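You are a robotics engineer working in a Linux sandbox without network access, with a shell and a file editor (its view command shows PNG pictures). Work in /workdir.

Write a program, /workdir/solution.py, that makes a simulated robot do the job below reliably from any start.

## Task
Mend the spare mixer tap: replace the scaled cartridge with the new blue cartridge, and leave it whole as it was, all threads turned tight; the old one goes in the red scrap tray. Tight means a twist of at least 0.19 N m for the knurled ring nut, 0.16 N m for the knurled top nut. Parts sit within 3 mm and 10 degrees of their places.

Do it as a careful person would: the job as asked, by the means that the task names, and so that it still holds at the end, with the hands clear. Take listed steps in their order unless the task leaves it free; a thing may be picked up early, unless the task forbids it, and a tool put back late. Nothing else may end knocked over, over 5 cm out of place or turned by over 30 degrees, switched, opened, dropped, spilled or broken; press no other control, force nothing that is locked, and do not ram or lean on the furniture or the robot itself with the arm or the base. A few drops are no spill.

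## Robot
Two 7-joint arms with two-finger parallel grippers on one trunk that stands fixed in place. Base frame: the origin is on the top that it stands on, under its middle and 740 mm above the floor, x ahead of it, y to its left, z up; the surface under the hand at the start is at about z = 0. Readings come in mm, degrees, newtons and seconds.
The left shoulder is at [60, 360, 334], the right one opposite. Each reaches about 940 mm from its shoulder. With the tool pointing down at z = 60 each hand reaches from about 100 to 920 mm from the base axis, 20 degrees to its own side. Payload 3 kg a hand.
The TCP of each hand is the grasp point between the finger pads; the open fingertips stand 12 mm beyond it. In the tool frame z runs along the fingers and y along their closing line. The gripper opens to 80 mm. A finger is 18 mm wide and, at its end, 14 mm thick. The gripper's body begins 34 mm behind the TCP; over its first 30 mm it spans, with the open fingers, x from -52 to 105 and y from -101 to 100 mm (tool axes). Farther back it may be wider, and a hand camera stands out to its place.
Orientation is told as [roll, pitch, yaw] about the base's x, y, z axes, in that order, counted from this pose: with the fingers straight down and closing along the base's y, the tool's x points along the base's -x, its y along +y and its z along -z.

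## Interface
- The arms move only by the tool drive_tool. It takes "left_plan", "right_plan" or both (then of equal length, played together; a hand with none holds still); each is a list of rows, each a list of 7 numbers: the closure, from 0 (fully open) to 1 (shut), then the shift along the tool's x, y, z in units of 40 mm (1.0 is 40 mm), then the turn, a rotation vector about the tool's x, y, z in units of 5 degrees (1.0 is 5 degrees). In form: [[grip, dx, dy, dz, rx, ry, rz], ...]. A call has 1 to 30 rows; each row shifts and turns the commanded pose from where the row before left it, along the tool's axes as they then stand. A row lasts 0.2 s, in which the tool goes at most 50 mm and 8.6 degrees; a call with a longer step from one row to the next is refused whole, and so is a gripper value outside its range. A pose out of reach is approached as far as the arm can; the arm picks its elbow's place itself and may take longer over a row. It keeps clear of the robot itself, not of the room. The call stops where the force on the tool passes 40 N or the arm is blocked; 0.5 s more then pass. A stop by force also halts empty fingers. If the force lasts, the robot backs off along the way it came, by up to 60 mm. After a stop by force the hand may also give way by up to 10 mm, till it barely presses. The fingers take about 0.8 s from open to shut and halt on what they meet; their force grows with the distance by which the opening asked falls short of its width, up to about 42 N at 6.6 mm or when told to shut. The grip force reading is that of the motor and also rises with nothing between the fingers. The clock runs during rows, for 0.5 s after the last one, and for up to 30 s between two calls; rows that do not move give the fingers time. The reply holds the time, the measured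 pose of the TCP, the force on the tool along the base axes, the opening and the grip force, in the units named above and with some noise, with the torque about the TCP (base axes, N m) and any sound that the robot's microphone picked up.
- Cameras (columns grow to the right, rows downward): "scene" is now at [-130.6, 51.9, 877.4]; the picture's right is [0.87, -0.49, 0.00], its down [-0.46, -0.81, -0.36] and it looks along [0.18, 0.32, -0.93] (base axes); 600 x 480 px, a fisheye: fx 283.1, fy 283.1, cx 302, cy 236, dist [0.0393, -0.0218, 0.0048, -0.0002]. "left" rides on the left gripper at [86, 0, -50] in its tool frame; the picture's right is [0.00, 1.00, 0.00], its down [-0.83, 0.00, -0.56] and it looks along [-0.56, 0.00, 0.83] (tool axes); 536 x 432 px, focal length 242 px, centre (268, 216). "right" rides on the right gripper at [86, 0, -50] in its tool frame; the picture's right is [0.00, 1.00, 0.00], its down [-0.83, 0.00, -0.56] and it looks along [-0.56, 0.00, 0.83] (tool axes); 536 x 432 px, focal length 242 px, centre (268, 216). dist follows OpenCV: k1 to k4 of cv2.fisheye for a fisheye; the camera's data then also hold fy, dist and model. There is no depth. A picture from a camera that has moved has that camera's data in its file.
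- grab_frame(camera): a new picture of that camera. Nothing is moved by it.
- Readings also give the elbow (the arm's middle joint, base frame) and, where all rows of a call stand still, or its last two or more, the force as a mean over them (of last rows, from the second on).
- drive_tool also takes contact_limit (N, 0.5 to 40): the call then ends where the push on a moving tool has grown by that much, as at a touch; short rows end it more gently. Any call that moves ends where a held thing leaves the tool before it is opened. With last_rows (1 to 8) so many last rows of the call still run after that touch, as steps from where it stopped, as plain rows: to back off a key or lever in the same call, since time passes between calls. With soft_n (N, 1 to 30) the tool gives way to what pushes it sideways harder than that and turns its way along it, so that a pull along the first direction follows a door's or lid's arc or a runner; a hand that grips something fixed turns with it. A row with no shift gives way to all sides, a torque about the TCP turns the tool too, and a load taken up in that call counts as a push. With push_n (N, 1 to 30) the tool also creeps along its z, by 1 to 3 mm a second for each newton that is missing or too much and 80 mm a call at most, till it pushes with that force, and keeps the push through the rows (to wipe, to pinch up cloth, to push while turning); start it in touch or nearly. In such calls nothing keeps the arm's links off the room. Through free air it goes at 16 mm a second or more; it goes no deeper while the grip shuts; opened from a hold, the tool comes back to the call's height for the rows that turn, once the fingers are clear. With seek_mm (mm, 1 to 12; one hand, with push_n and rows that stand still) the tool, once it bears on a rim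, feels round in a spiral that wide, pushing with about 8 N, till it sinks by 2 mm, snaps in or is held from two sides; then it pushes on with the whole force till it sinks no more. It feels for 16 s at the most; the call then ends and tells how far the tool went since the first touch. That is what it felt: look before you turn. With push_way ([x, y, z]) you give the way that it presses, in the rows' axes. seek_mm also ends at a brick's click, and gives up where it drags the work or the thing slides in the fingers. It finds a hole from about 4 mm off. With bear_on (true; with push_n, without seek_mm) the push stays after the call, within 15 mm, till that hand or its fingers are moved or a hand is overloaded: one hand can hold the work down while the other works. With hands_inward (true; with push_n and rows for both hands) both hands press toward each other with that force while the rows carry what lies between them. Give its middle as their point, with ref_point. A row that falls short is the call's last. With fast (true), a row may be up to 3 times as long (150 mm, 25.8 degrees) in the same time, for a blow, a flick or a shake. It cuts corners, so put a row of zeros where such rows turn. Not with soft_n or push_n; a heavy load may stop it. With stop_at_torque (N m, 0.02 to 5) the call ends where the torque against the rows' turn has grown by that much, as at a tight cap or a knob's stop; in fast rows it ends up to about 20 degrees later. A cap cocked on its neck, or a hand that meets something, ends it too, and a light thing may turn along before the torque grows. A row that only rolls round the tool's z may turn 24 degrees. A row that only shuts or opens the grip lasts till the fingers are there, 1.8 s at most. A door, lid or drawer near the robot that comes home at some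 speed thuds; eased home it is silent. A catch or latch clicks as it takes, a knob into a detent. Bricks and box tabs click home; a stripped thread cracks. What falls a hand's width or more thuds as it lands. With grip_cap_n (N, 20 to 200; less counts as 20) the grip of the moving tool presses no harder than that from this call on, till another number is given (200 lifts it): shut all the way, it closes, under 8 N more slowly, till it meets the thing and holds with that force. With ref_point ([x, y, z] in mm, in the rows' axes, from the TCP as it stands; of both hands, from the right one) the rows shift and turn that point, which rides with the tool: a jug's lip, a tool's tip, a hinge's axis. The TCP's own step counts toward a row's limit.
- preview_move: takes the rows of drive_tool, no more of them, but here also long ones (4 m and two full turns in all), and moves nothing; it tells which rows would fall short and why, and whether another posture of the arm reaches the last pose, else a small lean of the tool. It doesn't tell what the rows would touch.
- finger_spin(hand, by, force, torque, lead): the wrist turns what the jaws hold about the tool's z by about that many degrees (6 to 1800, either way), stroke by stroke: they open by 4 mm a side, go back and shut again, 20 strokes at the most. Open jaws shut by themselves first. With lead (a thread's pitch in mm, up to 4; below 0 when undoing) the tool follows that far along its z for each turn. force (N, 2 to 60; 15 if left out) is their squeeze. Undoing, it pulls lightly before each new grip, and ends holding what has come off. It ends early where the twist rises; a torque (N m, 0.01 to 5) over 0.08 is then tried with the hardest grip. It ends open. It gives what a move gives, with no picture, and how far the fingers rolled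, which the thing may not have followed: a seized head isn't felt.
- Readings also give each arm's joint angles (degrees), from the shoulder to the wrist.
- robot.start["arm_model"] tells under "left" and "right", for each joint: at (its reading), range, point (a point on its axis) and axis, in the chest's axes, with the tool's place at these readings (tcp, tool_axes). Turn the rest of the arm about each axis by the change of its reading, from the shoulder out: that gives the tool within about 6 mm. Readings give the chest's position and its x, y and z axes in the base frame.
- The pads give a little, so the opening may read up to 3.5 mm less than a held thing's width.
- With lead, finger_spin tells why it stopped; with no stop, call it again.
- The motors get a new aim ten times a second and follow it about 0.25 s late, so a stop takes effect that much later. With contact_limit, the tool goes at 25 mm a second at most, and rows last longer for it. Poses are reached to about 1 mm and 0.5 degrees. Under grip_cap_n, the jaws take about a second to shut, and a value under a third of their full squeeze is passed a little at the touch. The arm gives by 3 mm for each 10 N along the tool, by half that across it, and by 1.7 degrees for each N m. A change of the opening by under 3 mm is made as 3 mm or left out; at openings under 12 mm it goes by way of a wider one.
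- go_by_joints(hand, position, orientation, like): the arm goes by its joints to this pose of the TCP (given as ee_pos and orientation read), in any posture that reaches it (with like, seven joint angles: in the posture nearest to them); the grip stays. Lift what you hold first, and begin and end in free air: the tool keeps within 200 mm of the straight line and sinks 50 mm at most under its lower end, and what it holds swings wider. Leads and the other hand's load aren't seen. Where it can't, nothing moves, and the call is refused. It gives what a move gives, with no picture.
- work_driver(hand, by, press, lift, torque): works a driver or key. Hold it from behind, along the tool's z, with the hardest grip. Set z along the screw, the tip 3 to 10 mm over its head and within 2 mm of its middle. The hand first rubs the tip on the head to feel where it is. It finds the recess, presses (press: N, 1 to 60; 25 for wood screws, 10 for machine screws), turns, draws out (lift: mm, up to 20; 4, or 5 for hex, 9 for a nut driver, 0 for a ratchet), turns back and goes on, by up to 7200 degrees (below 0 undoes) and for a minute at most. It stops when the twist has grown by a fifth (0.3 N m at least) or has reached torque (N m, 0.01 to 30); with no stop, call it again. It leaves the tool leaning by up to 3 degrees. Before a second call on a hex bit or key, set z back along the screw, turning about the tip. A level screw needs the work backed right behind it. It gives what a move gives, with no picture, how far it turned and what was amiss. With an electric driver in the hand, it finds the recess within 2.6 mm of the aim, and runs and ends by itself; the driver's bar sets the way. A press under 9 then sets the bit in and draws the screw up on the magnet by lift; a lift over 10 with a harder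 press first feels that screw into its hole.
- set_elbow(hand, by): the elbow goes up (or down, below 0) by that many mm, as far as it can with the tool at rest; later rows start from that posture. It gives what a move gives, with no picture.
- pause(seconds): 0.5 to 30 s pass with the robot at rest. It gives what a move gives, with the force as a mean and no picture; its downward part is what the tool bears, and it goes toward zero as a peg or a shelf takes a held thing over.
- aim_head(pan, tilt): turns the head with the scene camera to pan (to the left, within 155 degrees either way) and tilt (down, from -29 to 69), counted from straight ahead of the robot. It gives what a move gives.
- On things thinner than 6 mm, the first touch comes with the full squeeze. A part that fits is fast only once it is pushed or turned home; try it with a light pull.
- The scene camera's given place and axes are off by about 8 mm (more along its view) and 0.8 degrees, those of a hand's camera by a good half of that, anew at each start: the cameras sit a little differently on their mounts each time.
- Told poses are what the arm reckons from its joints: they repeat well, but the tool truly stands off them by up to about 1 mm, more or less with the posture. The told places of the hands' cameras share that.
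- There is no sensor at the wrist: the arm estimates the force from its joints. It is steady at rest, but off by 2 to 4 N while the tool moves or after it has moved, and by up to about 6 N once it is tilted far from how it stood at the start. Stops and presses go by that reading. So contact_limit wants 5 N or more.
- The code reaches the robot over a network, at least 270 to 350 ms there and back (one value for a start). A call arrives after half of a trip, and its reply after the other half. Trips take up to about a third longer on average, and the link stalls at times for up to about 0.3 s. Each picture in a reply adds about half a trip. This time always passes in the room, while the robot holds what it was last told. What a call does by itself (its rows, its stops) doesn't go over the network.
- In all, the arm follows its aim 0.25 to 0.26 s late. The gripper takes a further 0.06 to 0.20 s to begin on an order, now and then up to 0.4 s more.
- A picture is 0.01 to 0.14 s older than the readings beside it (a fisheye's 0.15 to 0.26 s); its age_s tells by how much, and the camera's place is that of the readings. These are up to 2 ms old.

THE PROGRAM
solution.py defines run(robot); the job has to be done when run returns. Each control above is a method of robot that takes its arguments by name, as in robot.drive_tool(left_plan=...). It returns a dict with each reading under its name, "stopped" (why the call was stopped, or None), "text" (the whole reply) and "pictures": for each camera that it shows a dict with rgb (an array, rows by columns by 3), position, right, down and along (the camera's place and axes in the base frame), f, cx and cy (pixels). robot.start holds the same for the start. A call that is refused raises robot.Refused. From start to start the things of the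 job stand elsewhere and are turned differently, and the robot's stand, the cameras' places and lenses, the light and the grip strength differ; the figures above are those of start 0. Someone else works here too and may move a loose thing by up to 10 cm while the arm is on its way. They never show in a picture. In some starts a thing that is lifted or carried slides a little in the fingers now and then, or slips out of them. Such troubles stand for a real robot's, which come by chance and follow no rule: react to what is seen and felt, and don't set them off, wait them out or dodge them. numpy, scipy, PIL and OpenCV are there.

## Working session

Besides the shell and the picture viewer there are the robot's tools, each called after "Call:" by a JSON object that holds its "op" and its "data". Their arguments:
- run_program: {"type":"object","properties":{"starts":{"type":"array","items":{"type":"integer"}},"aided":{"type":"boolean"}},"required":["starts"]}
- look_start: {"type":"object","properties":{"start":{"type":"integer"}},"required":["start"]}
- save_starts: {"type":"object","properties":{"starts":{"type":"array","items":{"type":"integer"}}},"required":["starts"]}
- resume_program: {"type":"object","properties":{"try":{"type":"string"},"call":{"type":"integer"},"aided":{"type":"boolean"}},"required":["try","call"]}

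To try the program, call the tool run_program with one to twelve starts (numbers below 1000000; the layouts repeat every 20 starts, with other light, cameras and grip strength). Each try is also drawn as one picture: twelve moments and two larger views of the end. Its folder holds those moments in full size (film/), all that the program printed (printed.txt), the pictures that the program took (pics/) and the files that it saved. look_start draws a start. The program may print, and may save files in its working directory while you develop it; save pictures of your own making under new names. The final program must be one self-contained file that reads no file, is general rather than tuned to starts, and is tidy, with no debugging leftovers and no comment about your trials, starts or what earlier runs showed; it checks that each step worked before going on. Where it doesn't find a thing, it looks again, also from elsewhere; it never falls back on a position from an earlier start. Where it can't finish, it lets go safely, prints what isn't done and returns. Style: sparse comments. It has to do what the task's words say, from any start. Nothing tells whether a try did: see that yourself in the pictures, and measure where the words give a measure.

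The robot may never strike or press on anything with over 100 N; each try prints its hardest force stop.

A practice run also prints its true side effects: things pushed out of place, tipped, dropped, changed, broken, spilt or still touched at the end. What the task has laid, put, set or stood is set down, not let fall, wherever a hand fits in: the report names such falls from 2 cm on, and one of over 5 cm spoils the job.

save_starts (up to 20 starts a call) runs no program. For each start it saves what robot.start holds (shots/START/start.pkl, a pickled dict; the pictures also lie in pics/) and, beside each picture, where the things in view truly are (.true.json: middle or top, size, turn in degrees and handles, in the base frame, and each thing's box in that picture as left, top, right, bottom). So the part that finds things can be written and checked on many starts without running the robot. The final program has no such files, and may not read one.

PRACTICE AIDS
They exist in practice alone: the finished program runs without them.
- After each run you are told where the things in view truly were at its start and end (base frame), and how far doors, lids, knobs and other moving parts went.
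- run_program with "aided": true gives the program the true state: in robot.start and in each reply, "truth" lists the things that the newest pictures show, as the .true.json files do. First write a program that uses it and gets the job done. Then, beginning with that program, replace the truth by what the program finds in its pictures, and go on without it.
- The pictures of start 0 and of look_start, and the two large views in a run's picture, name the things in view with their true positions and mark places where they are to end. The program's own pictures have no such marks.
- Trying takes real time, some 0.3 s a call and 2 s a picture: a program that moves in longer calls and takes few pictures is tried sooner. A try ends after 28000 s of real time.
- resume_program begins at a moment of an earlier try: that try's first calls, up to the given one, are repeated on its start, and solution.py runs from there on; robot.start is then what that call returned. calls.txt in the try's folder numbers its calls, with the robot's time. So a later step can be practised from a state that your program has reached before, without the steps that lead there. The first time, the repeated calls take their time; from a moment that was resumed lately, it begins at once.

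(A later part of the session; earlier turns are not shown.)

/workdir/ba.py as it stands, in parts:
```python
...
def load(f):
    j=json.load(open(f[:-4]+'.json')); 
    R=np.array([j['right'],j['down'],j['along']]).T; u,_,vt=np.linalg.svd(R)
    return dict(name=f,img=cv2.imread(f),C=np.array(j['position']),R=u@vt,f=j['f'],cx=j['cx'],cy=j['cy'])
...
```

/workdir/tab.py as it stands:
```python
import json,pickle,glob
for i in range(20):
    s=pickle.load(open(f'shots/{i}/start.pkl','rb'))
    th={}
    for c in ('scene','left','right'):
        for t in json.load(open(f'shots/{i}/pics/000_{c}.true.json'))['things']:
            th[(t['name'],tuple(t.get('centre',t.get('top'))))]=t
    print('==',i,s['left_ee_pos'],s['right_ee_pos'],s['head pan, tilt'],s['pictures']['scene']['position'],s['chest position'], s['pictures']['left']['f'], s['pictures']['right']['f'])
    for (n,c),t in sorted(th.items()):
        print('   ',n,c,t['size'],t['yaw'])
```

```bash
cd /workdir && python3 - <<'E'
import pickle,numpy as np
s=pickle.load(open('shots/1/start.pkl','rb'))
print(s['arm_model']['right'], s['arm_model'].keys())
for i in range(20):
    s=pickle.load(open(f'shots/{i}/start.pkl','rb'))
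    print(i,s['left_ee_pos'],s['left_orientation'],s['right_ee_pos'],s['right_orientation'],s['chest position'],s['head pan, tilt'],np.round(s['pictures']['right']['f'],1),np.round(s['right_joint angles']))
print({k:(v if k!='rgb' else v.shape) for k,v in s['pictures']['scene'].items()})
E
python3 tab.py | cut -c1-260
```

```text
{'at': [30.98, 21.65, 4.16, 88.4, -1.65, 70.0, 35.38], 'range': [[-164.0, 164.0], [-99.0, 99.0], [-164.0, 164.0], [6.0, 174.0], [-164.0, 164.0], [-33.0, 179.0], [-209.0, 119.0]], 'point': [[60.0, -360.0, 0.0], [60.0, -360.0, 0.0], [159.9, -300.0, 293.7], [222.4, -255.5, 263.4], [540.9, -32.0, 209.6], [540.9, -32.0, 209.6], [612.7, 19.0, 102.6]], 'axis': [[0.0, 0.0, 1.0], [-0.5147, 0.8573, 0.0], [0.3163, 0.1899, 0.9295], [-0.5712, 0.8204, 0.0268], [0.766, 0.5445, -0.3419], [-0.5794, 0.815, -0.0002], [0.0003, -0.0001, -1.0]], 'slides': [False, False, False, False, False, False, False], 'tcp': [612.7, 19.0, 2.6], 'tool_axes': [[-1.0, -0.0005, -0.0003], [-0.0005, 1.0, -0.0001], [0.0003, -0.0001, -1.0]]} dict_keys(['left', 'right'])
0 [422.2, 361.1, 342.6] [0.0, 0.0, -0.1] [544.3, -147.5, 375.7] [0.0, 0.0, -0.1] [-0.0, -0.1, 334.1] [60.5, 68.8] 241.5 [ 19.  -5.   4. 118.   0.  67.  23.]
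1 [415.9, 358.0, 395.6] [0.0, -0.1, 0.1] [612.7, 18.8, 336.6] [0.0, 0.0, 0.0] [0.3, -0.1, 334.1] [11.7, 58.1] 241.5 [31. 22.  4. 88. -2. 70. 35.]
2 [390.2, 546.9, 408.8] [0.1, 0.0, 0.0] [543.3, 103.6, 389.6] [0.0, 0.0, 0.0] [-0.0, -0.1, 334.1] [15.7, 68.8] 241.5 [40. 21.  4. 82. -2. 77. 45.]
3 [387.0, 346.2, 408.7] [0.0, 0.1, 0.0] [517.2, -63.8, 357.0] [0.0, 0.0, 0.0] [-0.0, -0.1, 334.0] [-9.3, 68.0] 241.5 [ 28.  -2.   5. 117.   0.  65.  33.]
4 [461.9, 476.8, 389.2] [0.0, 0.0, 0.0] [552.2, 93.0, 329.3] [0.0, 0.0, 0.0] [0.2, -0.0, 334.1] [44.1, 68.8] 241.5 [39. 22.  5. 90. -2. 69. 44.]
5 [491.0, 437.9, 421.0] [0.0, 0.0, 0.0] [556.9, 2.2, 405.1] [0.0, 0.0, 0.0] [0.1, 0.2, 334.3] [33.6, 68.8] 241.5 [32. 10.  5. 95. -1. 75. 37.]
6 [490.6, 459.1, 318.7] [0.0, 0.0, 0.0] [484.0, -25.4, 360.1] [0.0, 0.0, 0.1] [-0.0, 0.0, 334.3] [30.4, 68.8] 241.5 [ 33.  -2.   6. 117.   0.  65.  38.]
7 [401.2, 545.4, 392.7] [0.0, 0.0, 0.1] [480.7, 66.8, 411.5] [0.0, 0.0, 0.0] [-0.1, -0.0, 334.0] [30.2, 48.2] 241.5 [40.  7.  5. 98. -1. 75. 46.]
8 [421.8, 452.4, 368.5] [0.0, 0.0, 0.0] [545.6, 85.7, 383.6] [0.0, 0.0, 0.0] [-0.0, 0.0, 334.0] [48.3, 68.8] 241.5 [39. 19.  4. 86. -1. 75. 43.]
9 [413.1, 463.6, 363.5] [0.0, 0.0, 0.0] [483.7, -31.2, 427.1] [0.0, 0.0, 0.1] [0.1, -0.0, 333.9] [36.6, 66.4] 241.5 [ 33.  -5.   5. 110.   0.  75.  37.]
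10 [356.7, 431.1, 424.9] [0.0, 0.0, 0.0] [507.4, 100.3, 341.8] [0.0, 0.0, 0.0] [0.0, -0.1, 333.9] [51.2, 48.0] 241.5 [42. 16.  4. 96. -1. 68. 47.]
11 [481.1, 498.8, 356.4] [0.0, 0.1, 0.0] [556.0, 64.7, 353.6] [0.0, 0.0, 0.1] [-0.1, -0.2, 334.0] [29.7, 66.0] 241.5 [37. 18.  5. 92. -2. 71. 41.]
12 [385.4, 397.5, 412.8] [0.1, -0.2, -0.1] [482.2, -52.6, 417.5] [0.0, 0.0, 0.0] [0.0, 0.2, 334.1] [-8.8, 58.0] 241.5 [ 31.  -7.   5. 114.   1.  73.  36.]
13 [415.1, 527.9, 384.0] [-0.1, 0.0, 0.1] [565.2, 37.5, 363.5] [0.0, 0.0, 0.0] [0.0, 0.2, 333.9] [43.1, 68.8] 241.5 [36. 16.  2. 93. -1. 71. 39.]
14 [452.1, 491.3, 350.2] [0.2, -0.1, 0.2] [511.7, -47.9, 395.6] [0.0, 0.0, 0.0] [-0.1, -0.2, 334.1] [41.1, 68.8] 241.5 [ 30.  -2.   5. 111.   0.  71.  34.]
15 [315.1, 485.5, 331.4] [0.1, -0.1, -0.1] [481.2, 60.2, 405.5] [0.0, 0.0, 0.0] [0.0, -0.2, 334.0] [29.4, 59.7] 241.5 [ 40.   6.   5. 100.  -0.  74.  45.]
16 [494.6, 399.7, 415.0] [0.0, 0.0, 0.0] [482.7, -49.0, 408.8] [0.0, 0.0, 0.0] [-0.2, 0.1, 333.9] [-25.0, 68.8] 241.5 [ 31.  -7.   5. 115.   1.  72.  36.]
17 [436.8, 437.6, 404.7] [0.0, 0.0, 0.0] [547.9, 3.8, 387.8] [0.0, 0.0, 0.0] [-0.1, -0.0, 333.9] [9.2, 68.8] 241.5 [32.  9.  5. 99. -1. 72. 37.]
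18 [466.5, 321.7, 351.9] [0.0, 0.1, 0.1] [482.7, -50.0, 412.2] [0.0, 0.0, 0.0] [0.1, 0.0, 334.2] [-18.0, 61.1] 241.5 [ 31.  -7.   5. 114.   1.  72.  36.]
19 [381.2, 409.9, 394.7] [0.0, 0.0, 0.0] [609.6, 22.1, 360.3] [0.0, 0.0, 0.1] [0.0, -0.1, 333.9] [61.8, 68.8] 241.5 [30. 21.  5. 86. -2. 73. 36.]
{'position': array([-131.8,   52.6,  877.4]), 'right': array([ 0.8819, -0.4715,  0.    ]), 'down': array([-0.4394, -0.822 , -0.3624]), 'along': array([ 0.1708,  0.3196, -0.932 ]), 'f': 283.1, 'cx': 302.0, 'cy': 236.0, 'fy': 283.1, 'dist': array([ 0.0393, -0.0218,  0.0048, -0.0002]), 'model': 'fisheye', 'age_s': 0.161, 'rgb': (480, 600, 3)}
== 0 [422.2, 361.1, 342.6] [544.3, -147.5, 375.7] [60.5, 68.8] [-130.6   51.9  877.4] [-0.0, -0.1, 334.1] 241.5 241.5
    baby bottle leaflet (581.0, -455.0, 133.0) [420.0, 193.0, 265.0] -90.0
    blue cartridge (309.0, 180.0, 36.0) [35.0, 38.0, 72.0] 177.0
    chrome dome (232.0, -5.0, 103.0) [51.0, 51.0, 27.0] -90.0
    green baby bottle (307.0, -150.0, 55.0) [50.0, 50.0, 110.0] -70.0
    knurled top nut (232.0, -5.0, 141.0) [24.0, 24.0, 15.0] -90.0
    loose chrome lever (232.0, 35.0, 125.0) [117.0, 38.0, 16.0] -90.0
    mend scrap (88.0, 142.0, 4.0) [109.0, 89.0] 17.0
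    pan support (297.0, 550.0, 22.0) [141.0, 141.0, 44.0] -70.0
    tap leaflet (520.0, 120.0, 133.0) [420.0, 193.0, 265.0] -94.0
    vent stand (412.0, -205.0, 23.0) [170.0, 45.0, 45.0] -90.0
    vent tube (412.0, -267.0, 51.0) [34.0, 34.0, 93.0] 90.0
    vent tube (412.0, -205.0, 51.0) [34.0, 34.0, 93.0] 90.0
    vent tube (412.0, -143.0, 51.0) [34.0, 34.0, 93.0] 90.0
    yellow baby bottle (307.0, -233.0, 55.0) [50.0, 50.0, 110.0] -50.0
== 1 [415.9, 358.0, 395.6] [612.7, 18.8, 336.6] [11.7, 58.1] [-87.1  15.1 889.9] [0.3, -0.1, 334.1] 241.5 241.5
    blue cartridge (155.0, 164.0, 36.0) [35.0, 38.0, 72.0] 70.0
    chrome dome (282.0, 45.0, 103.0) [51.0, 51.0, 27.0] -90.0
    green baby bottle (357.0, -100.0, 55.0) [50.0, 50.0, 110.0] -70.0
    knurled top nut (282.0, 45.0, 141.0) [24.0, 24.0, 15.0] -90.0
    loose chrome lever (282.0, 85.0, 125.0) [117.0, 38.0, 16.0] -90.0
    mend scrap (282.0, 285.0, 4.0) [109.0, 89.0] -90.0
    red scrap tray (282.0, 285.0, 13.0) [115.0, 95.0, 25.0] -90.0
    tap leaflet (529.0, 230.0, 133.0) [420.0, 193.0, 265.0] -97.0
    vent stand (462.0, -155.0, 23.0) [170.0, 45.0, 45.0] -90.0
    vent tube (462.0, -217.0, 51.0) [34.0, 34.0, 93.0] 90.0
    vent tube (462.0, -155.0, 51.0) [34.0, 34.0, 93.0] 90.0
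    vent tube (462.0, -93.0, 51.0) [34.0, 34.0, 93.0] 90.0
    yellow baby bottle (357.0, -183.0, 55.0) [50.0, 50.0, 110.0] -50.0
== 2 [390.2, 546.9, 408.8] [543.3, 103.6, 389.6] [15.7, 68.8] [-102.5   16.2  877.4] [-0.0, -0.1, 334.1] 241.5 241.5
    baby bottle leaflet (631.0, -105.0, 133.0) [420.0, 193.0, 265.0] -90.0
    chrome dome (282.0, 345.0, 103.0) [51.0, 51.0, 27.0] -90.0
    green baby bottle (357.0, 200.0, 55.0) [50.0, 50.0, 110.0] -70.0
    knurled top nut (282.0, 345.0, 141.0) [24.0, 24.0, 15.0] -90.0
    loose chrome lever (282.0, 385.0, 125.0) [117.0, 38.0, 16.0] -90.0
    mend scrap (282.0, 585.0, 4.0) [109.0, 89.0] -90.0
    red scrap tray (282.0, 585.0, 13.0) [115.0, 95.0, 25.0] -90.0
    tap leaflet (628.0, 493.0, 133.0) [420.0, 193.0, 265.0] -90.0
    vent stand (462.0, 145.0, 23.0) [170.0, 45.0, 45.0] -90.0
    vent tube (462.0, 83.0, 51.0) [34.0, 34.0, 93.0] 90.0
    vent tube (462.0, 145.0, 51.0) [34.0, 34.0, 93.0] 90.0
    vent tube (462.0, 207.0, 51.0) [34.0, 34.0, 93.0] 90.0
    yellow baby bottle (357.0, 117.0, 55.0) [50.0, 50.0, 110.0] -50.0
== 3 [387.0, 346.2, 408.7] [517.2, -63.8, 357.0] [-9.3, 68.0] [-100.    -9.8  878.2] [-0.0, -0.1, 334.0] 241.5 241.5
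    blue cartridge (389.0, -26.0, 36.0) [35.0, 38.0, 72.0] -111.0
    chrome dome (282.0, 45.0, 103.0) [51.0, 51.0, 27.0] -90.0
    green baby bottle (357.0, -100.0, 55.0) [50.0, 50.0, 110.0] -70.0
    knurled top nut (282.0, 45.0, 141.0) [24.0, 24.0, 15.0] -90.0
    loose chrome lever (282.0, 85.0, 125.0) [117.0, 38.0, 16.0] -90.0
    mend scrap (282.0, 285.0, 4.0) [109.0, 89.0] -90.0
    red scrap tray (282.0, 285.0, 13.0) [115.0, 95.0, 25.0] -90.0
    tap leaflet (559.0, 237.0, 133.0) [420.0, 193.0, 265.0] -83.0
    vent stand (462.0, -155.0, 23.0) [170.0, 45.0, 45.0] -90.0
    vent tube (462.0, -217.0, 51.0) [34.0, 34.0, 93.0] 90.0
    vent tube (462.0, -155.0, 51.0) [34.0, 34.0, 93.0] 90.0
    vent tube (462.0, -93.0, 51.0) [34.0, 34.0, 93.0] 90.0
    yellow baby bottle (357.0, -183.0, 55.0) [50.0, 50.0, 110.0] -50.0
    yellow hood (247.0, -93.0, 23.0) [47.0, 47.0, 46.0] 90.0
== 4 [461.9, 476.8, 389.2] [552.2, 93.0, 329.3] [44.1, 68.8] [-117.2   41.5  877.4] [0.2, -0.0, 334.1] 241.5 241.5
    blue cartridge (370.0, 187.0, 36.0) [35.0, 38.0, 72.0] 107.0
    chrome dome (282.0, 95.0, 103.0) [51.0, 51.0, 27.0] -90.0
    green baby bottle (357.0, -50.0, 55.0) [50.0, 50.0, 110.0] -70.0
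    knurled top nut (282.0, 95.0, 141.0) [24.0, 24.0, 15.0] -90.0
    loose chrome lever (282.0, 135.0, 125.0) [117.0, 38.0, 16.0] -90.0
    mend scrap (198.0, 279.0, 4.0) [109.0, 89.0] 81.0
    pan support (347.0, 650.0, 22.0) [141.0, 141.0, 44.0] -70.0
    tap leaflet (616.0, 197.0, 133.0) [420.0, 193.0, 265.0] -88.0
    vent stand (462.0, -105.0, 23.0) [170.0, 45.0, 45.0] -90.0
    vent tube (462.0, -167.0, 51.0) [34.0, 34.0, 93.0] 90.0
    vent tube (462.0, -105.0, 51.0) [34.0, 34.0, 93.0] 90.0
    vent tube (462.0, -43.0, 51.0) [34.0, 34.0, 93.0] 90.0
    yellow baby bottle (357.0, -133.0, 55.0) [50.0, 50.0, 110.0] -50.0
    yellow hood (247.0, -43.0, 23.0) [47.0, 47.0, 46.0] 90.0
== 5 [491.0, 437.9, 421.0] [556.9, 2.2, 405.1] [33.6, 68.8] [-110.2   33.   877.4] [0.1, 0.2, 334.3] 241.5 241.5
    blue cartridge (366.0, 163.0, 36.0) [35.0, 38.0, 72.0] 161.0
    chrome dome (282.0, 45.0, 103.0) [51.0, 51.0, 27.0] -90.0
    green baby bottle (357.0, -100.0, 55.0) [50.0, 50.0, 110.0] -70.0
    knurled top nut (282.0, 45.0, 141.0) [24.0, 24.0, 15.0] -90.0
    loose chrome lever (282.0, 85.0, 125.0) [117.0, 38.0, 16.0] -90.0
    mend scrap (217.0, 238.0, 4.0) [109.0, 89.0] -173.0
    tap leaflet (612.0, 176.0, 133.0) [420.0, 193.0, 265.0] -86.0
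    vent stand (462.0, -155.0, 23.0) [170.0, 45.0, 45.0] -90.0
    vent tube (462.0, -217.0, 51.0) [34.0, 34.0, 93.0] 90.0
    vent tube (462.0, -155.0, 51.0) [34.0, 34.0, 93.0] 90.0
    vent tube (462.0, -93.0, 51.0) [34.0, 34.0, 93.0] 90.0
== 6 [490.6, 459.1, 318.7] [484.0, -25.4, 360.1] [30.4, 68.8] [-108.5   30.2  877.4] [-0.0, 0.0, 334.3] 241.5 241.5
    blue cartridge (180.0, 105.0, 36.0) [35.0, 38.0, 72.0] -81.0
    chrome dome (282.0, 45.0, 103.0) [51.0, 51.0, 27.0] -90.0
    green baby bottle (357.0, -100.0, 55.0) [50.0, 50.0, 110.0] -70.0
    knurled top nut (282.0, 45.0, 141.0) [24.0, 24.0, 15.0] -90.0
    loose chrome lever (282.0, 85.0, 125.0) [117.0, 38.0, 16.0] -90.0
    mend scrap (282.0, 285.0, 4.0) [109.0, 89.0] -90.0
    pan support (347.0, 600.0, 22.0) [141.0, 141.0, 44.0] -70.0
    pink collar (247.0, -171.0, 10.0) [46.0, 46.0, 20.0] 90.0
    red scrap tray (282.0, 285.0, 13.0) [115.0, 95.0, 25.0] -90.0
    tap leaflet (613.0, 240.0, 133.0) [420.0, 193.0, 265.0] -93.0
    vent stand (462.0, -155.0, 23.0) [170.0, 45.0, 45.0] -90.0
    vent tube (462.0, -217.0, 51.0) [34.0, 34.0, 93.0] 90.0
    vent tube (462.0, -155.0, 51.0) [34.0, 34.0, 93.0] 90.0
    vent tube (462.0, -93.0, 51.0) [34.0, 34.0, 93.0] 90.0
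    yellow baby bottle (357.0, -183.0, 55.0) [50.0, 50.0, 110.0] -50.0
    yellow hood (247.0, -93.0, 23.0) [47.0, 47.0, 46.0] 90.0
== 7 [401.2, 545.4, 392.7] [480.7, 66.8, 411.5] [30.2, 48.2] [-86.   43.1 903.8] [-0.1, -0.0, 334.0] 241.5 241.5
    baby bottle leaflet (631.0, -105.0, 133.0) [420.0, 193.0, 265.0] -90.0
    blue cartridge (384.0, 281.0, 36.0) [35.0, 38.0, 72.0] 162.0
    bottle holder (357.0, -105.0, 16.0) [330.0, 85.0, 32.0] -90.0
    chrome dome (282.0, 345.0, 103.0) [51.0, 51.0, 27.0] -90.0
    green baby bottle (357.0, 200.0, 55.0) [50.0, 50.0, 110.0] -70.0
    knurled top nut (282.0, 345.0, 141.0) [24.0, 24.0, 15.0] -90.0
    loose chrome lever (282.0, 385.0, 125.0) [117.0, 38.0, 16.0] -90.0
    red scrap tray (208.0, 570.0, 13.0) [115.0, 95.0, 25.0] 87.0
    tap leaflet (560.0, 505.0, 133.0) [420.0, 193.0, 265.0] -81.0
    vent stand (462.0, 145.0, 23.0) [170.0, 45.0, 45.0] -90.0
    vent tube (462.0, 83.0, 51.0) [34.0, 34.0, 93.0] 90.0
    vent tube (462.0, 145.0, 51.0) [34.0, 34.0, 93.0] 90.0
    vent tube (462.0, 207.0, 51.0) [34.0, 34.0, 93.0] 90.0
    yellow baby bottle (357.0, 117.0, 55.0) [50.0, 50.0, 110.0] -50.0
== 8 [421.8, 452.4, 368.5] [545.6, 85.7, 383.6] [48.3, 68.8] [-120.3   44.7  877.4] [-0.0, 0.0, 334.0] 241.5 241.5
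    blue cartridge (103.0, 178.0, 36.0) [35.0, 38.0, 72.0] -69.0
    chrome dome (232.0, 45.0, 103.0) [51.0, 51.0, 27.0] -90.0
    knurled top nut (232.0, 45.0, 141.0) [24.0, 24.0, 15.0] -90.0
    loose chrome lever (232.0, 85.0, 125.0) [117.0, 38.0, 16.0] -90.0
    mend scrap (232.0, 285.0, 4.0) [109.0, 89.0] -90.0
    pan support (297.0, 600.0, 22.0) [141.0, 141.0, 44.0] -70.0
    red scrap tray (232.0, 285.0, 13.0) [115.0, 95.0, 25.0] -90.0
    tap leaflet (472.0, 177.0, 133.0) [420.0, 193.0, 265.0] -103.0
    vent tube (412.0, -155.0, 51.0) [34.0, 34.0, 93.0] 90.0
    vent tube (412.0, -93.0, 51.0) [34.0, 34.0, 93.0] 90.0
== 9 [413.1, 463.6, 363.5] [483.7, -31.2, 427.1] [36.6, 66.4] [-109.3   37.7  880. ] [0.1, -0.0, 333.9] 241.5 241.5
    blue cartridge (140.0, 72.0, 36.0) [35.0, 38.0, 72.0] -87.0
    chrome dome (282.0, 45.0, 103.0) [51.0, 51.0, 27.0] -90.0
    green baby bottle (357.0, -100.0, 55.0) [50.0, 50.0, 110.0] -70.0
    knurled top nut (282.0, 45.0, 141.0) [24.0, 24.0, 15.0] -90.0
    loose chrome lever (282.0, 85.0, 125.0) [117.0, 38.0, 16.0] -90.0
    mend scrap (282.0, 285.0, 4.0) [109.0, 89.0] -90.0
    pan support (347.0, 600.0, 22.0) [141.0, 141.0, 44.0] -70.0
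    red scrap tray (282.0, 285.0, 13.0) [115.0, 95.0, 25.0] -90.0
    tap leaflet (567.0, 177.0, 133.0) [420.0, 193.0, 265.0] -105.0
    vent stand (462.0, -155.0, 23.0) [170.0, 45.0, 45.0] -90.0
    vent tube (462.0, -217.0, 51.0) [34.0, 34.0, 93.0] 90.0
    vent tube (462.0, -155.0, 51.0) [34.0, 34.0, 93.0] 90.0
    vent tube (462.0, -93.0, 51.0) [34.0, 34.0, 93.0] 90.0
    yellow baby bottle (357.0, -183.0, 55.0) [50.0, 50.0, 110.0] -50.0
== 10 [356.7, 431.1, 424.9] [507.4, 100.3, 341.8] [51.2, 48.0] [-106.3   66.9  904.1] [0.0, -0.1, 333.9] 241.5 241.5
    blue cartridge (199.0, 222.0, 36.0) [35.0, 38.0, 72.0] -51.0
    chrome dome (232.0, 95.0, 103.0) [51.0, 51.0, 27.0] -90.0
    green baby bottle (307.0, -50.0, 55.0) [50.0, 50.0, 110.0] -70.0
    knurled top nut (232.0, 95.0, 141.0) [24.0, 24.0, 15.0] -90.0
    loose chrome lever (232.0, 135.0, 125.0) [117.0, 38.0, 16.0] -90.0
    mend scrap (232.0, 335.0, 4.0) [109.0, 89.0] -90.0
    red scrap tray (232.0, 335.0, 13.0) [115.0, 95.0, 25.0] -90.0
    tap leaflet (580.0, 278.0, 133.0) [420.0, 193.0, 265.0] -89.0
    vent stand (412.0, -105.0, 23.0) [170.0, 45.0, 45.0] -90.0
    vent tube (412.0, -167.0, 51.0) [34.0, 34.0, 93.0] 90.0
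    vent tube (412.0, -105.0, 51.0) [34.0, 34.0, 93.0] 90.0
    vent tube (412.0, -43.0, 51.0) [34.0, 34.0, 93.0] 90.0
    yellow baby bottle (307.0, -133.0, 55.0) [50.0, 50.0, 110.0] -50.0
== 11 [481.1, 498.8, 356.4] [556.0, 64.7, 353.6] [29.7, 66.0] [-104.7   31.5  880.4] [-0.1, -0.2, 334.0] 241.5 241.5
    blue cartridge (164.0, 231.0, 36.0) [35.0, 38.0, 72.0] 19.0
    chrome dome (282.0, 45.0, 103.0) [51.0, 51.0, 27.0] -90.0
    green baby bottle (357.0, -100.0, 55.0) [50.0, 50.0, 110.0] -70.0
    knurled top nut (282.0, 45.0, 141.0) [24.0, 24.0, 15.0] -90.0
    loose chrome lever (282.0, 85.0, 125.0) [117.0, 38.0, 16.0] -90.0
    mend scrap (282.0, 285.0, 4.0) [109.0, 89.0] -90.0
    pan support (347.0, 600.0, 22.0) [141.0, 141.0, 44.0] -70.0
    tap leaflet (625.0, 74.0, 133.0) [420.0, 193.0, 265.0] -90.0
    vent stand (462.0, -155.0, 23.0) [170.0, 45.0, 45.0] -90.0
    vent tube (462.0, -217.0, 51.0) [34.0, 34.0, 93.0] 90.0
    vent tube (462.0, -155.0, 51.0) [34.0, 34.0, 93.0] 90.0
    vent tube (462.0, -93.0, 51.0) [34.0, 34.0, 93.0] 90.0
    yellow baby bottle (357.0, -183.0, 55.0) [50.0, 50.0, 110.0] -50.0
== 12 [385.4, 397.5, 412.8] [482.2, -52.6, 417.5] [-8.8, 58.0] [-86.3 -11.4 890.1] [0.0, 0.2, 334.1] 241.5 241.5
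    blue cartridge (126.0, 199.0, 36.0) [35.0, 38.0, 72.0] -144.0
    chrome dome (282.0, 45.0, 103.0) [51.0, 51.0, 27.0] -90.0
    green baby bottle (357.0, -100.0, 55.0) [50.0, 50.0, 110.0] -70.0
    knurled top nut (282.0, 45.0, 141.0) [24.0, 24.0, 15.0] -90.0
    loose chrome lever (282.0, 85.0, 125.0) [117.0, 38.0, 16.0] -90.0
    mend scrap (254.0, 230.0, 4.0) [109.0, 89.0] 167.0
    pan support (347.0, 600.0, 22.0) [141.0, 141.0, 44.0] -70.0
    tap leaflet (609.0, 141.0, 133.0) [420.0, 193.0, 265.0] -93.0
    vent stand (462.0, -155.0, 23.0) [170.0, 45.0, 45.0] -90.0
    vent tube (462.0, -217.0, 51.0) [34.0, 34.0, 93.0] 90.0
    vent tube (462.0, -155.0, 51.0) [34.0, 34.0, 93.0] 90.0
    vent tube (462.0, -93.0, 51.0) [34.0, 34.0, 93.0] 90.0
    yellow baby bottle (357.0, -183.0, 55.0) [50.0, 50.0, 110.0] -50.0
== 13 [415.1, 527.9, 384.0] [565.2, 37.5, 363.5] [43.1, 68.8] [-116.4   40.7  877.5] [0.0, 0.2, 333.9] 241.5 241.5
    baby bottle leaflet (631.0, -105.0, 133.0) [420.0, 193.0, 265.0] -90.0
    bottle holder (357.0, -105.0, 16.0) [330.0, 85.0, 32.0] -90.0
    chrome dome (282.0, 345.0, 103.0) [51.0, 51.0, 27.0] -90.0
    green baby bottle (357.0, 200.0, 55.0) [50.0, 50.0, 110.0] -70.0
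    knurled top nut (282.0, 345.0, 141.0) [24.0, 24.0, 15.0] -90.0
    loose chrome lever (282.0, 385.0, 125.0) [117.0, 38.0, 16.0] -90.0
    mend scrap (282.0, 585.0, 4.0) [109.0, 89.0] -90.0
    red scrap tray (282.0, 585.0, 13.0) [115.0, 95.0, 25.0] -90.0
    tap leaflet (512.0, 494.0, 133.0) [420.0, 193.0, 265.0] -75.0
    vent stand (462.0, 145.0, 23.0) [170.0, 45.0, 45.0] -90.0
    vent tube (462.0, 83.0, 51.0) [34.0, 34.0, 93.0] 90.0
    vent tube (462.0, 145.0, 51.0) [34.0, 34.0, 93.0] 90.0
    vent tube (462.0, 207.0, 51.0) [34.0, 34.0, 93.0] 90.0
    yellow baby bottle (357.0, 117.0, 55.0) [50.0, 50.0, 110.0] -50.0
== 14 [452.1, 491.3, 350.2] [511.7, -47.9, 395.6] [41.1, 68.8] [-115.    39.3  877.4] [-0.1, -0.2, 334.1] 241.5 241.5
    blue cartridge (178.0, 169.0, 36.0) [35.0, 38.0, 72.0] -108.0
    chrome dome (282.0, 45.0, 103.0) [51.0, 51.0, 27.0] -90.0
    green baby bottle (357.0, -100.0, 55.0) [50.0, 50.0, 110.0] -70.0
    knurled top nut (282.0, 45.0, 141.0) [24.0, 24.0, 15.0] -90.0
    loose chrome lever (282.0, 85.0, 125.0) [117.0, 38.0, 16.0] -90.0
    mend scrap (282.0, 285.0, 4.0) [109.0, 89.0] -90.0
    pan support (347.0, 600.0, 22.0) [141.0, 141.0, 44.0] -70.0
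    red scrap tray (282.0, 285.0, 13.0) [115.0, 95.0, 25.0] -90.0
    tap leaflet (559.0, 195.0, 133.0) [420.0, 193.0, 265.0] -106.0
    vent stand (462.0, -155.0, 23.0) [170.0, 45.0, 45.0] -90.0
    vent tube (462.0, -217.0, 51.0) [34.0, 34.0, 93.0] 90.0
    vent tube (462.0, -155.0, 51.0) [34.0, 34.0, 93.0] 90.0
    vent tube (462.0, -93.0, 51.0) [34.0, 34.0, 93.0] 90.0
    yellow baby bottle (357.0, -183.0, 55.0) [50.0, 50.0, 110.0] -50.0
== 15 [315.1, 485.5, 331.4] [481.2, 60.2, 405.5] [29.4, 59.7] [-97.   35.4 887.8] [0.0, -0.2, 334.0] 241.5 241.5
    blue cartridge (332.0, 225.0, 36.0) [35.0, 38.0, 72.0] -28.0
    chrome dome (282.0, 95.0, 103.0) [51.0, 51.0, 27.0] -90.0
    coffee pot ring (172.0, 660.0, 6.0) [98.0, 98.0, 12.0] 90.0
    green baby bottle (357.0, -50.0, 55.0) [50.0, 50.0, 110.0] -70.0
    knurled top nut (282.0, 95.0, 141.0) [24.0, 24.0, 15.0] -90.0
    loose chrome lever (282.0, 135.0, 125.0) [117.0, 38.0, 16.0] -90.0
    mend scrap (282.0, 335.0, 4.0) [109.0, 89.0] -90.0
    pan support (347.0, 650.0, 22.0) [141.0, 141.0, 44.0] -70.0
    red scrap tray (282.0, 335.0, 13.0) [115.0, 95.0, 25.0] -90.0
    tap leaflet (612.0, 122.0, 133.0) [420.0, 193.0, 265.0] -90.0
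    vent stand (462.0, -105.0, 23.0) [170.0, 45.0, 45.0] -90.0
    vent tube (462.0, -167.0, 51.0) [34.0, 34.0, 93.0] 90.0
    vent tube (462.0, -105.0, 51.0) [34.0, 34.0, 93.0] 90.0
    vent tube (462.0, -43.0, 51.0) [34.0, 34.0, 93.0] 90.0
    yellow baby bottle (357.0, -133.0, 55.0) [50.0, 50.0, 110.0] -50.0
== 16 [494.6, 399.7, 415.0] [482.7, -49.0, 408.8] [-25.0, 68.8] [-105.9  -25.3  877.5] [-0.2, 0.1, 333.9] 241.5 241.5
    blue cartridge (380.0, -20.0, 36.0) [35.0, 38.0, 72.0] -36.0
    chrome dome (282.0, 45.0, 103.0) [51.0, 51.0, 27.0] -90.0
    green baby bottle (357.0, -100.0, 55.0) [50.0, 50.0, 110.0] -70.0
    knurled top nut (282.0, 45.0, 141.0) [24.0, 24.0, 15.0] -90.0
    loose chrome lever (282.0, 85.0, 125.0) [117.0, 38.0, 16.0] -90.0
    mend scrap (151.0, 208.0, 4.0) [109.0, 89.0] 8.0
    tap leaflet (534.0, 196.0, 133.0) [420.0, 193.0, 265.0] -90.0
    vent stand (462.0, -155.0, 23.0) [170.0, 45.0, 45.0] -90.0
    vent tube (462.0, -217.0, 51.0) [34.0, 34.0, 93.0] 90.0
    vent tube (462.0, -155.0, 51.0) [34.0, 34.0, 93.0] 90.0
    vent tube (462.0, -93.0, 51.0) [34.0, 34.0, 93.0] 90.0
    yellow baby bottle (357.0, -183.0, 55.0) [50.0, 50.0, 110.0] -50.0
    yellow hood (247.0, -93.0, 23.0) [47.0, 47.0, 46.0] 90.0
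== 17 [436.8, 437.6, 404.7] [547.9, 3.8, 387.8] [9.2, 68.8] [-101.     9.6  877.4] [-0.1, -0.0, 333.9] 241.5 241.5
    blue cartridge (162.0, 236.0, 36.0) [35.0, 38.0, 72.0] -117.0
    chrome dome (282.0, 45.0, 103.0) [51.0, 51.0, 27.0] -90.0
    green baby bottle (357.0, -100.0, 55.0) [50.0, 50.0, 110.0] -70.0
    knurled top nut (282.0, 45.0, 141.0) [24.0, 24.0, 15.0] -90.0
    loose chrome lever (282.0, 85.0, 125.0) [117.0, 38.0, 16.0] -90.0
    mend scrap (282.0, 285.0, 4.0) [109.0, 89.0] -90.0
    pan support (347.0, 600.0, 22.0) [141.0, 141.0, 44.0] -70.0
    tap leaflet (532.0, 187.0, 133.0) [420.0, 193.0, 265.0] -100.0
    vent stand (462.0, -155.0, 23.0) [170.0, 45.0, 45.0] -90.0
    vent tube (462.0, -217.0, 51.0) [34.0, 34.0, 93.0] 90.0
    vent tube (462.0, -155.0, 51.0) [34.0, 34.0, 93.0] 90.0
    vent tube (462.0, -93.0, 51.0) [34.0, 34.0, 93.0] 90.0
    yellow baby bottle (357.0, -183.0, 55.0) [50.0, 50.0, 110.0] -50.0
== 18 [466.5, 321.7, 351.9] [482.7, -50.0, 412.2] [-18.0, 61.1] [-93.  -21.7 886.1] [0.1, 0.0, 334.2] 241.5 241.5
    blue cartridge (228.0, 262.0, 36.0) [35.0, 38.0, 72.0] -125.0
    chrome dome (232.0, -5.0, 103.0) [51.0, 51.0, 27.0] -90.0
    green baby bottle (307.0, -150.0, 55.0) [50.0, 50.0, 110.0] -70.0
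    knurled top nut (232.0, -5.0, 141.0) [24.0, 24.0, 15.0] -90.0
    loose chrome lever (232.0, 35.0, 125.0) [117.0, 38.0, 16.0] -90.0
    mend scrap (212.0, 157.0, 4.0) [109.0, 89.0] -4.0
    pan support (297.0, 550.0, 22.0) [141.0, 141.0, 44.0] -70.0
    tap leaflet (562.0, 29.0, 133.0) [420.0, 193.0, 265.0] -88.0
    vent stand (412.0, -205.0, 23.0) [170.0, 45.0, 45.0] -90.0
    vent tube (412.0, -267.0, 51.0) [34.0, 34.0, 93.0] 90.0
    vent tube (412.0, -205.0, 51.0) [34.0, 34.0, 93.0] 90.0
    vent tube (412.0, -143.0, 51.0) [34.0, 34.0, 93.0] 90.0
    yellow baby bottle (307.0, -233.0, 55.0) [50.0, 50.0, 110.0] -50.0
== 19 [381.2, 409.9, 394.7] [609.6, 22.1, 360.3] [61.8, 68.8] [-131.8   52.6  877.4] [0.0, -0.1, 333.9] 241.5 241.5
    blue cartridge (126.0, 201.0, 36.0) [35.0, 38.0, 72.0] 10.0
    chrome dome (282.0, 45.0, 103.0) [51.0, 51.0, 27.0] -90.0
    green baby bottle (357.0, -100.0, 55.0) [50.0, 50.0, 110.0] -70.0
    knurled top nut (282.0, 45.0, 141.0) [24.0, 24.0, 15.0] -90.0
    loose chrome lever (282.0, 85.0, 125.0) [117.0, 38.0, 16.0] -90.0
    mend scrap (282.0, 285.0, 4.0) [109.0, 89.0] -90.0
    pan support (347.0, 600.0, 22.0) [141.0, 141.0, 44.0] -70.0
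    red scrap tray (282.0, 285.0, 13.0) [115.0, 95.0, 25.0] -90.0
    tap leaflet (558.0, 229.0, 133.0) [420.0, 193.0, 265.0] -88.0
    vent stand (462.0, -155.0, 23.0) [170.0, 45.0, 45.0] -90.0
    vent tube (462.0, -217.0, 51.0) [34.0, 34.0, 93.0] 90.0
    vent tube (462.0, -155.0, 51.0) [34.0, 34.0, 93.0] 90.0
    vent tube (462.0, -93.0, 51.0) [34.0, 34.0, 93.0] 90.0
```

```bash
mkdir -p /workdir/src /workdir/old && cd /workdir && mv e?.py old/
cat > src/p1_arm.py <<'E'
"""Mend the mixer tap: take it apart, swap the cartridge, and screw it together again."""
import cv2
import numpy as np
from scipy import ndimage
from scipy.optimize import least_squares
from scipy.spatial.transform import Rotation

X, Y, Z = np.eye(3)
FLIP = np.diag([-1.0, 1.0, -1.0])


class Failed(Exception):
    """A step that could not be done."""


def rot(vector):
    """Rotation matrix of a rotation vector in degrees."""
    return cv2.Rodrigues(np.radians(np.asarray(vector, float)))[0]


def rotvec(matrix):
    return Rotation.from_matrix(matrix).as_rotvec(degrees=True)


def tool(yaw, lean=0.0):
    """Tool axes: fingers down, leant about the closing line (camera up), then turned."""
    return rot(Z * yaw) @ rot(Y * lean) @ FLIP


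def wrap(angle, period=360.0):
    return (angle + period / 2) % period - period / 2


def bearing(vector):
    return float(np.degrees(np.arctan2(vector[1], vector[0])))


def heading(angle):
    return np.array([np.cos(np.radians(angle)), np.sin(np.radians(angle)), 0.0])


def at(point, z):
    return np.array([point[0], point[1], z], float)


def gap(a, b):
    return float(np.hypot(a[0] - b[0], a[1] - b[1]))


class Arm:
    """One arm: its readings, its commanded pose, its kinematics and its plain moves."""

    def __init__(self, robot, side):
        self.robot, self.side = robot, side
        model = robot.start["arm_model"][side]
        self.chest = np.array(robot.start["chest position"], float)
        self.model = {key: np.array(model[key], float) for key in ("at", "range", "point", "axis", "tcp", "tool_axes")}
        self.shoulder = self.chest + self.model["point"][0]
        self.sense = np.sign(self.model["axis"][0][2])
        self.read(robot.start)
        self.sync()
        self.closure = 0.0
        self.mount = np.zeros(6)

    def read(self, reply):
        def get(name):
            return np.array(reply[f"{self.side}_{name}"], float)
        self.reply = reply
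        self.p = get("ee_pos")
        self.R = Rotation.from_euler("xyz", get("orientation"), degrees=True).as_matrix() @ FLIP
        self.force, self.torque, self.q = get("wrist_force"), get("torque"), get("joint angles")
        self.opening = float(get("opening"))
        return reply

    def sync(self):
        self.aim_p, self.aim_R = self.p.copy(), self.R.copy()

    @property
    def yaw(self):
        return bearing(self.aim_R[:, 1]) - 90

    @property
    def lean(self):
        return float(np.degrees(np.arcsin(np.clip(self.aim_R[2, 0], -1, 1))))

    def chain(self, q):
        R, t, axes, points = np.eye(3), self.chest, [], []
        for axis, point, angle in zip(self.model["axis"], self.model["point"], q - self.model["at"]):
            axes.append(R @ axis)
            points.append(R @ point + t)
            step = rot(axis * angle)
            R, t = R @ step, t + R @ (point - step @ point)
        return R @ self.model["tcp"] + t, R @ self.model["tool_axes"].T, np.array(axes), np.array(points)

    def posture(self, p, yaw, lean=0.0, margin=6.0):
        """Joint angles with the elbow up for a pose, or None where it is out of reach."""
        azimuth, goal = bearing(p - self.shoulder), tool(yaw, lean)
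        q = np.array([azimuth * self.sense, 15, 0, 110, 0, 55, wrap(azimuth - yaw) * self.sense])
        free = [0, 1, 3, 4, 5, 6]
        for _ in range(30):
            tcp, R, axes, points = self.chain(q)
            error = np.r_[(p - tcp) / 300, cv2.Rodrigues(goal @ R.T)[0].ravel()]
            if np.abs(error).max() < 2e-3:
                low, high = self.model["range"].T
                q[6] = wrap(q[6] - (low[6] + high[6]) / 2) + (low[6] + high[6]) / 2
                room = np.minimum(q - low, high - q) - margin - [0, 0, 0, 0, 0, 0, 14]
                return q if room.min() > 0 and q[3] > 35 else None
            J = np.c_[np.cross(axes, tcp - points) / 300, axes][free].T
            q[free] += np.clip(np.degrees(np.linalg.solve(J.T @ J + 1e-4 * np.eye(6), J.T @ error)), -25, 25)
        return None

    def drive(self, rows, **options):
        """Play rows; false where the robot stopped on the way."""
        for first in range(0, len(rows), 30):
            batch = [[float(v) for v in row] for row in rows[first:first + 30]]
            self.read(self.robot.drive_tool(**{f"{self.side}_plan": batch}, **options))
            for row in batch:
                self.aim_p = self.aim_p + self.aim_R @ row[1:4] * 40
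                self.aim_R = self.aim_R @ rot(np.array(row[4:]) * 5)
            if self.reply["stopped"] or "push_n" in options or np.linalg.norm(self.aim_p - self.p) > 8:
                self.sync()
            if self.reply["stopped"]:
                return False
        return True

    def rows(self, poses, step=45.0):
        """Rows that lead from the commanded pose through the given ones."""
        p, R, rows = self.aim_p, self.aim_R, []
        for goal_p, goal_R in poses:
            turn, shift = rotvec(R.T @ goal_R), goal_p - p
            only_roll = np.linalg.norm(shift) < 1e-6 and np.abs(turn[:2]).max() < 1e-4
            if only_roll:
                turn[:2] = shift[:] = 0
            count = int(np.ceil(max(np.linalg.norm(shift) / step, np.linalg.norm(turn) / (23 if only_roll else 8.2)) - 1e-4))
            for i in range(count):
                rows.append([self.closure, *((R @ rot(turn * i / count)).T @ shift / count / 40), *(turn / count / 5)])
            p, R = goal_p, goal_R
        return rows

    def move(self, p, yaw=None, lean=None, step=45.0, **options):
        R = tool(self.yaw if yaw is None else yaw, self.lean if lean is None else lean)
        return self.drive(self.rows([(np.array(p, float), R)], step), **options)

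    def still(self, count=1):
        return [[self.closure, 0, 0, 0, 0, 0, 0]] * count

    def jaws(self, opening, **options):
        self.closure = float(np.clip(1 - opening / 80, 0, 1))
        return self.drive(self.still(), **options)

    def arc(self, p, count):
        """Points on the way round the shoulder to p."""
        ends = [(bearing(e - self.shoulder), gap(e, self.shoulder), e[2]) for e in (self.aim_p, p)]
        return [at(self.shoulder + heading(a) * r, z) for a, r, z in np.linspace(*ends, count + 1)[1:]]

    def swing(self, p, yaw, lean=0.0, height=0.0):
        """Rise to height, go round the shoulder, and come down on the pose."""
        p = np.array(p, float)
        q = self.posture(p, yaw, lean, margin=0)
        if q is None:
            raise Failed("a pose is out of reach")
        twist_now = (self.q[6] + self.q[0] + self.q[2]) * self.sense - bearing(self.p - self.shoulder)
        turn = bearing(p - self.aim_p * 0 - self.shoulder) - bearing(self.aim_p - self.shoulder) - (q[6] * self.sense - self.q[6] * self.sense)
        turn += wrap(yaw - self.yaw - turn)
        start, yaw0, lean0 = at(self.aim_p, max(self.aim_p[2], height)), self.yaw, self.lean
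        poses = [(start, tool(yaw0, lean0))]
        count = int(gap(start, p) / 38) + 1
        if max(abs(lean), abs(lean0)) < 1 and abs(turn) > 8 * count:
            sweep = bearing(p - self.shoulder) - bearing(start - self.shoulder)
            poses = [(start, tool(yaw0 + part)) for part in np.linspace(0, turn - sweep, 4)]
            yaw0, lean0, turn = yaw0 + turn - sweep, 0.0, sweep
        count = max(count, int(np.hypot(turn, lean - lean0) / 8) + 1)
        for i, point in enumerate(self.arc(p, count), 1):
            z = start[2] + (max(p[2], height) - start[2]) * i / count
            poses.append((at(point, z), tool(yaw0 + turn * i / count, lean0 + (lean - lean0) * i / count)))
        poses.append((p, tool(yaw, lean)))
        return self.drive(self.rows(poses, 49)) and np.linalg.norm(self.p - p) < 4
E
cat > src/x1.py <<'E'
import time, pickle
def log(A, tag=''):
    r=A.reply
    ex=' | '.join(l for l in r['text'].split('\n') if not l.startswith(('left_','right_','chest','head','clock','left joints','right joints','stops so')))
    print(tag, 't=%.1f'%r['clock'], A.side[0], A.p, r[A.side+'_orientation'], 'q', np.round(A.q).astype(int), r['stopped'] or '', ex[:200])
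def truth(r, name):
    for t in r['truth']:
        if name in t['name']: return t
def run(robot):
    L,R=Arm(robot,'left'),Arm(robot,'right')
    tap=np.array(truth(robot.start,'top nut')['centre'])
    def st(A,az,rad=520,z=400,lean=30,tw=0):
        ok=A.swing(at(A.shoulder+heading(az)*rad,z),az-tw,lean,400); log(A,'st %s'%ok)
        robot.grab_frame(camera=A.side)
    st(R,5)
    for az in (-45,-10,30,70): st(L,az)
    robot.aim_head(pan=20,tilt=68); robot.grab_frame(camera='scene')
    for az in (30,55,78): st(R,az)
    az=bearing(tap-R.shoulder)
    for tw in (85,0,-90,-180):
        ok=R.swing(at(tap,230),az-tw,0,230); log(R,'ring %s'%ok); robot.grab_frame(camera='right')
    R.read(robot.set_elbow(hand='right',by=80)); log(R,'elbow')
    R.sync()
    r=robot.preview_move(right_plan=R.rows([(at([100,60],20),R.aim_R)],100)); print(r.keys(), r['text'][-600:])
    r=robot.preview_move(right_plan=R.rows([(at(tap,200),R.aim_R)],100)); print(r['text'][-600:])
E
cat > mk.sh <<'E'
#!/bin/bash
cd /workdir/src; cat "$@" > ../solution.py; python3 -m py_compile ../solution.py && wc -l ../solution.py
E
chmod +x mk.sh; ./mk.sh p1_arm.py x1.py
python3 - <<'E'
import sys,pickle,time; sys.path.insert(0,'/workdir')
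from solution import *
class Rb: start=pickle.load(open('/workdir/shots/1/start.pkl','rb'))
for side in ('left','right'):
    A=Arm(Rb,side)
    print(A.posture(A.p,0),A.q)
    t=time.time()
    for rad,z,lean in ((520,400,30),(300,50,0),(270,50,0),(211,50,25),(211,200,25),(211,200,0),(780,150,0),(800,50,0),(740,230,0),(740,330,0),(850,50,-30)):
        q=A.posture(at(A.shoulder+heading(40)*rad,z),40,lean); print(rad,z,lean,None if q is None else q.round())
    print(time.time()-t)
E
```

```text
202 ../solution.py
[ 3.15150572e-01 -3.68922518e+01  0.00000000e+00  1.43958149e+02
  9.32672834e-04  7.29298454e+01  3.13549815e-01] [  2.2 -36.9  -1.6 143.9  -1.   72.9   1.4]
520 400 30 [-40.  14.   0.  88.   0. 108.  -0.]
300 50 0 None
270 50 0 None
211 50 25 None
211 200 25 None
211 200 0 None
780 150 0 [-40.  56.   0.  59.   0.  65.   0.]
800 50 0 [-40.  75.   0.  38.   0.  67.   0.]
740 230 0 [-40.  41.   0.  74.   0.  66.   0.]
740 330 0 [-40.  38.   0.  64.   0.  78.   0.]
850 50 -30 [-40.  69.   0.  62.   0.  20.   0.]
0.008582592010498047
[ 3.44451110e+01  2.15215483e+01  0.00000000e+00  8.85719872e+01
 -2.61007881e-03  6.99072451e+01  3.44427336e+01] [31.  21.6  4.2 88.4 -1.6 70.  35.4]
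520 400 30 [ 40.  14.   0.  88.  -0. 108.  -0.]
300 50 0 None
270 50 0 None
211 50 25 None
211 200 25 None
211 200 0 None
780 150 0 [40. 56.  0. 59. -0. 65. -0.]
800 50 0 [40. 76.  0. 38. -0. 67. -0.]
740 230 0 [40. 41.  0. 74. -0. 66. -0.]
740 330 0 [40. 38.  0. 64. -0. 78. -0.]
850 50 -30 [40. 69.  0. 62.  0. 20. -0.]
0.00832819938659668
```

```bash
cd /workdir && python3 - <<'E'
import re
s=open('src/p1_arm.py').read()
s=s.replace("def posture(self, p, yaw, lean=0.0, margin=6.0):","def posture(self, p, yaw, lean=0.0, spare=20.0):")
s=s.replace("room = np.minimum(q - low, high - q) - margin - [0, 0, 0, 0, 0, 0, 14]","room = np.minimum(q - low, high - q) - [6, 4, 0, 1.5, 6, 6, spare]")
s=s.replace("q = self.posture(p, yaw, lean, margin=0)","q = self.posture(p, yaw, lean, spare=5)")
s=s.replace("""        twist_now = (self.q[6] + self.q[0] + self.q[2]) * self.sense - bearing(self.p - self.shoulder)
        turn = bearing(p - self.aim_p * 0 - self.shoulder) - bearing(self.aim_p - self.shoulder) - (q[6] * self.sense - self.q[6] * self.sense)
""","""        sweep = bearing(p - self.shoulder) - bearing(self.aim_p - self.shoulder)
        turn = sweep - (q[6] - self.q[6]) * self.sense
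""")
s=s.replace("            sweep = bearing(p - self.shoulder) - bearing(start - self.shoulder)\n","")
open('src/p1_arm.py','w').write(s)
E
./mk.sh p1_arm.py x1.py
python3 - <<'E'
import sys,pickle,time; sys.path.insert(0,'/workdir')
from solution import *
class Rb: start=pickle.load(open('/workdir/shots/1/start.pkl','rb'))
A=Arm(Rb,'left')
for rad,z,lean in ((300,50,0),(280,50,0),(270,50,0),(211,50,25),(211,50,35),(211,200,25),(211,200,35),(211,200,45),(211,120,35),(238,50,15),(238,150,25),(257,50,10),(257,150,20),(300,150,0),(320,150,0)):
    q=A.posture(at(A.shoulder+heading(40)*rad,z),40,lean); print(rad,z,lean,None if q is None else q.round())
E
```

```text
201 ../solution.py
300 50 0 [-40.   7.   0. 172.  -0.   2.   0.]
280 50 0 None
270 50 0 None
211 50 25 [-40.   2.   0. 172.   0.  31.   0.]
211 50 35 [-40.   7.   0. 165.   0.  43.   0.]
211 200 25 [-40. -34.   0. 170.   0.  69.   0.]
211 200 35 [-40. -25.   0. 164.   0.  76.   0.]
211 200 45 [-40. -16.   0. 158.   0.  83.   0.]
211 120 35 [-40. -10.   0. 166.   0.  58.   0.]
238 50 15 None
238 150 25 [-40. -19.   0. 168.   0.  56.   0.]
257 50 10 None
257 150 20 [-40. -19.   0. 168.   0.  51.   0.]
300 150 0 None
320 150 0 [-40. -18.   0. 170.  -0.  27.   0.]
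```

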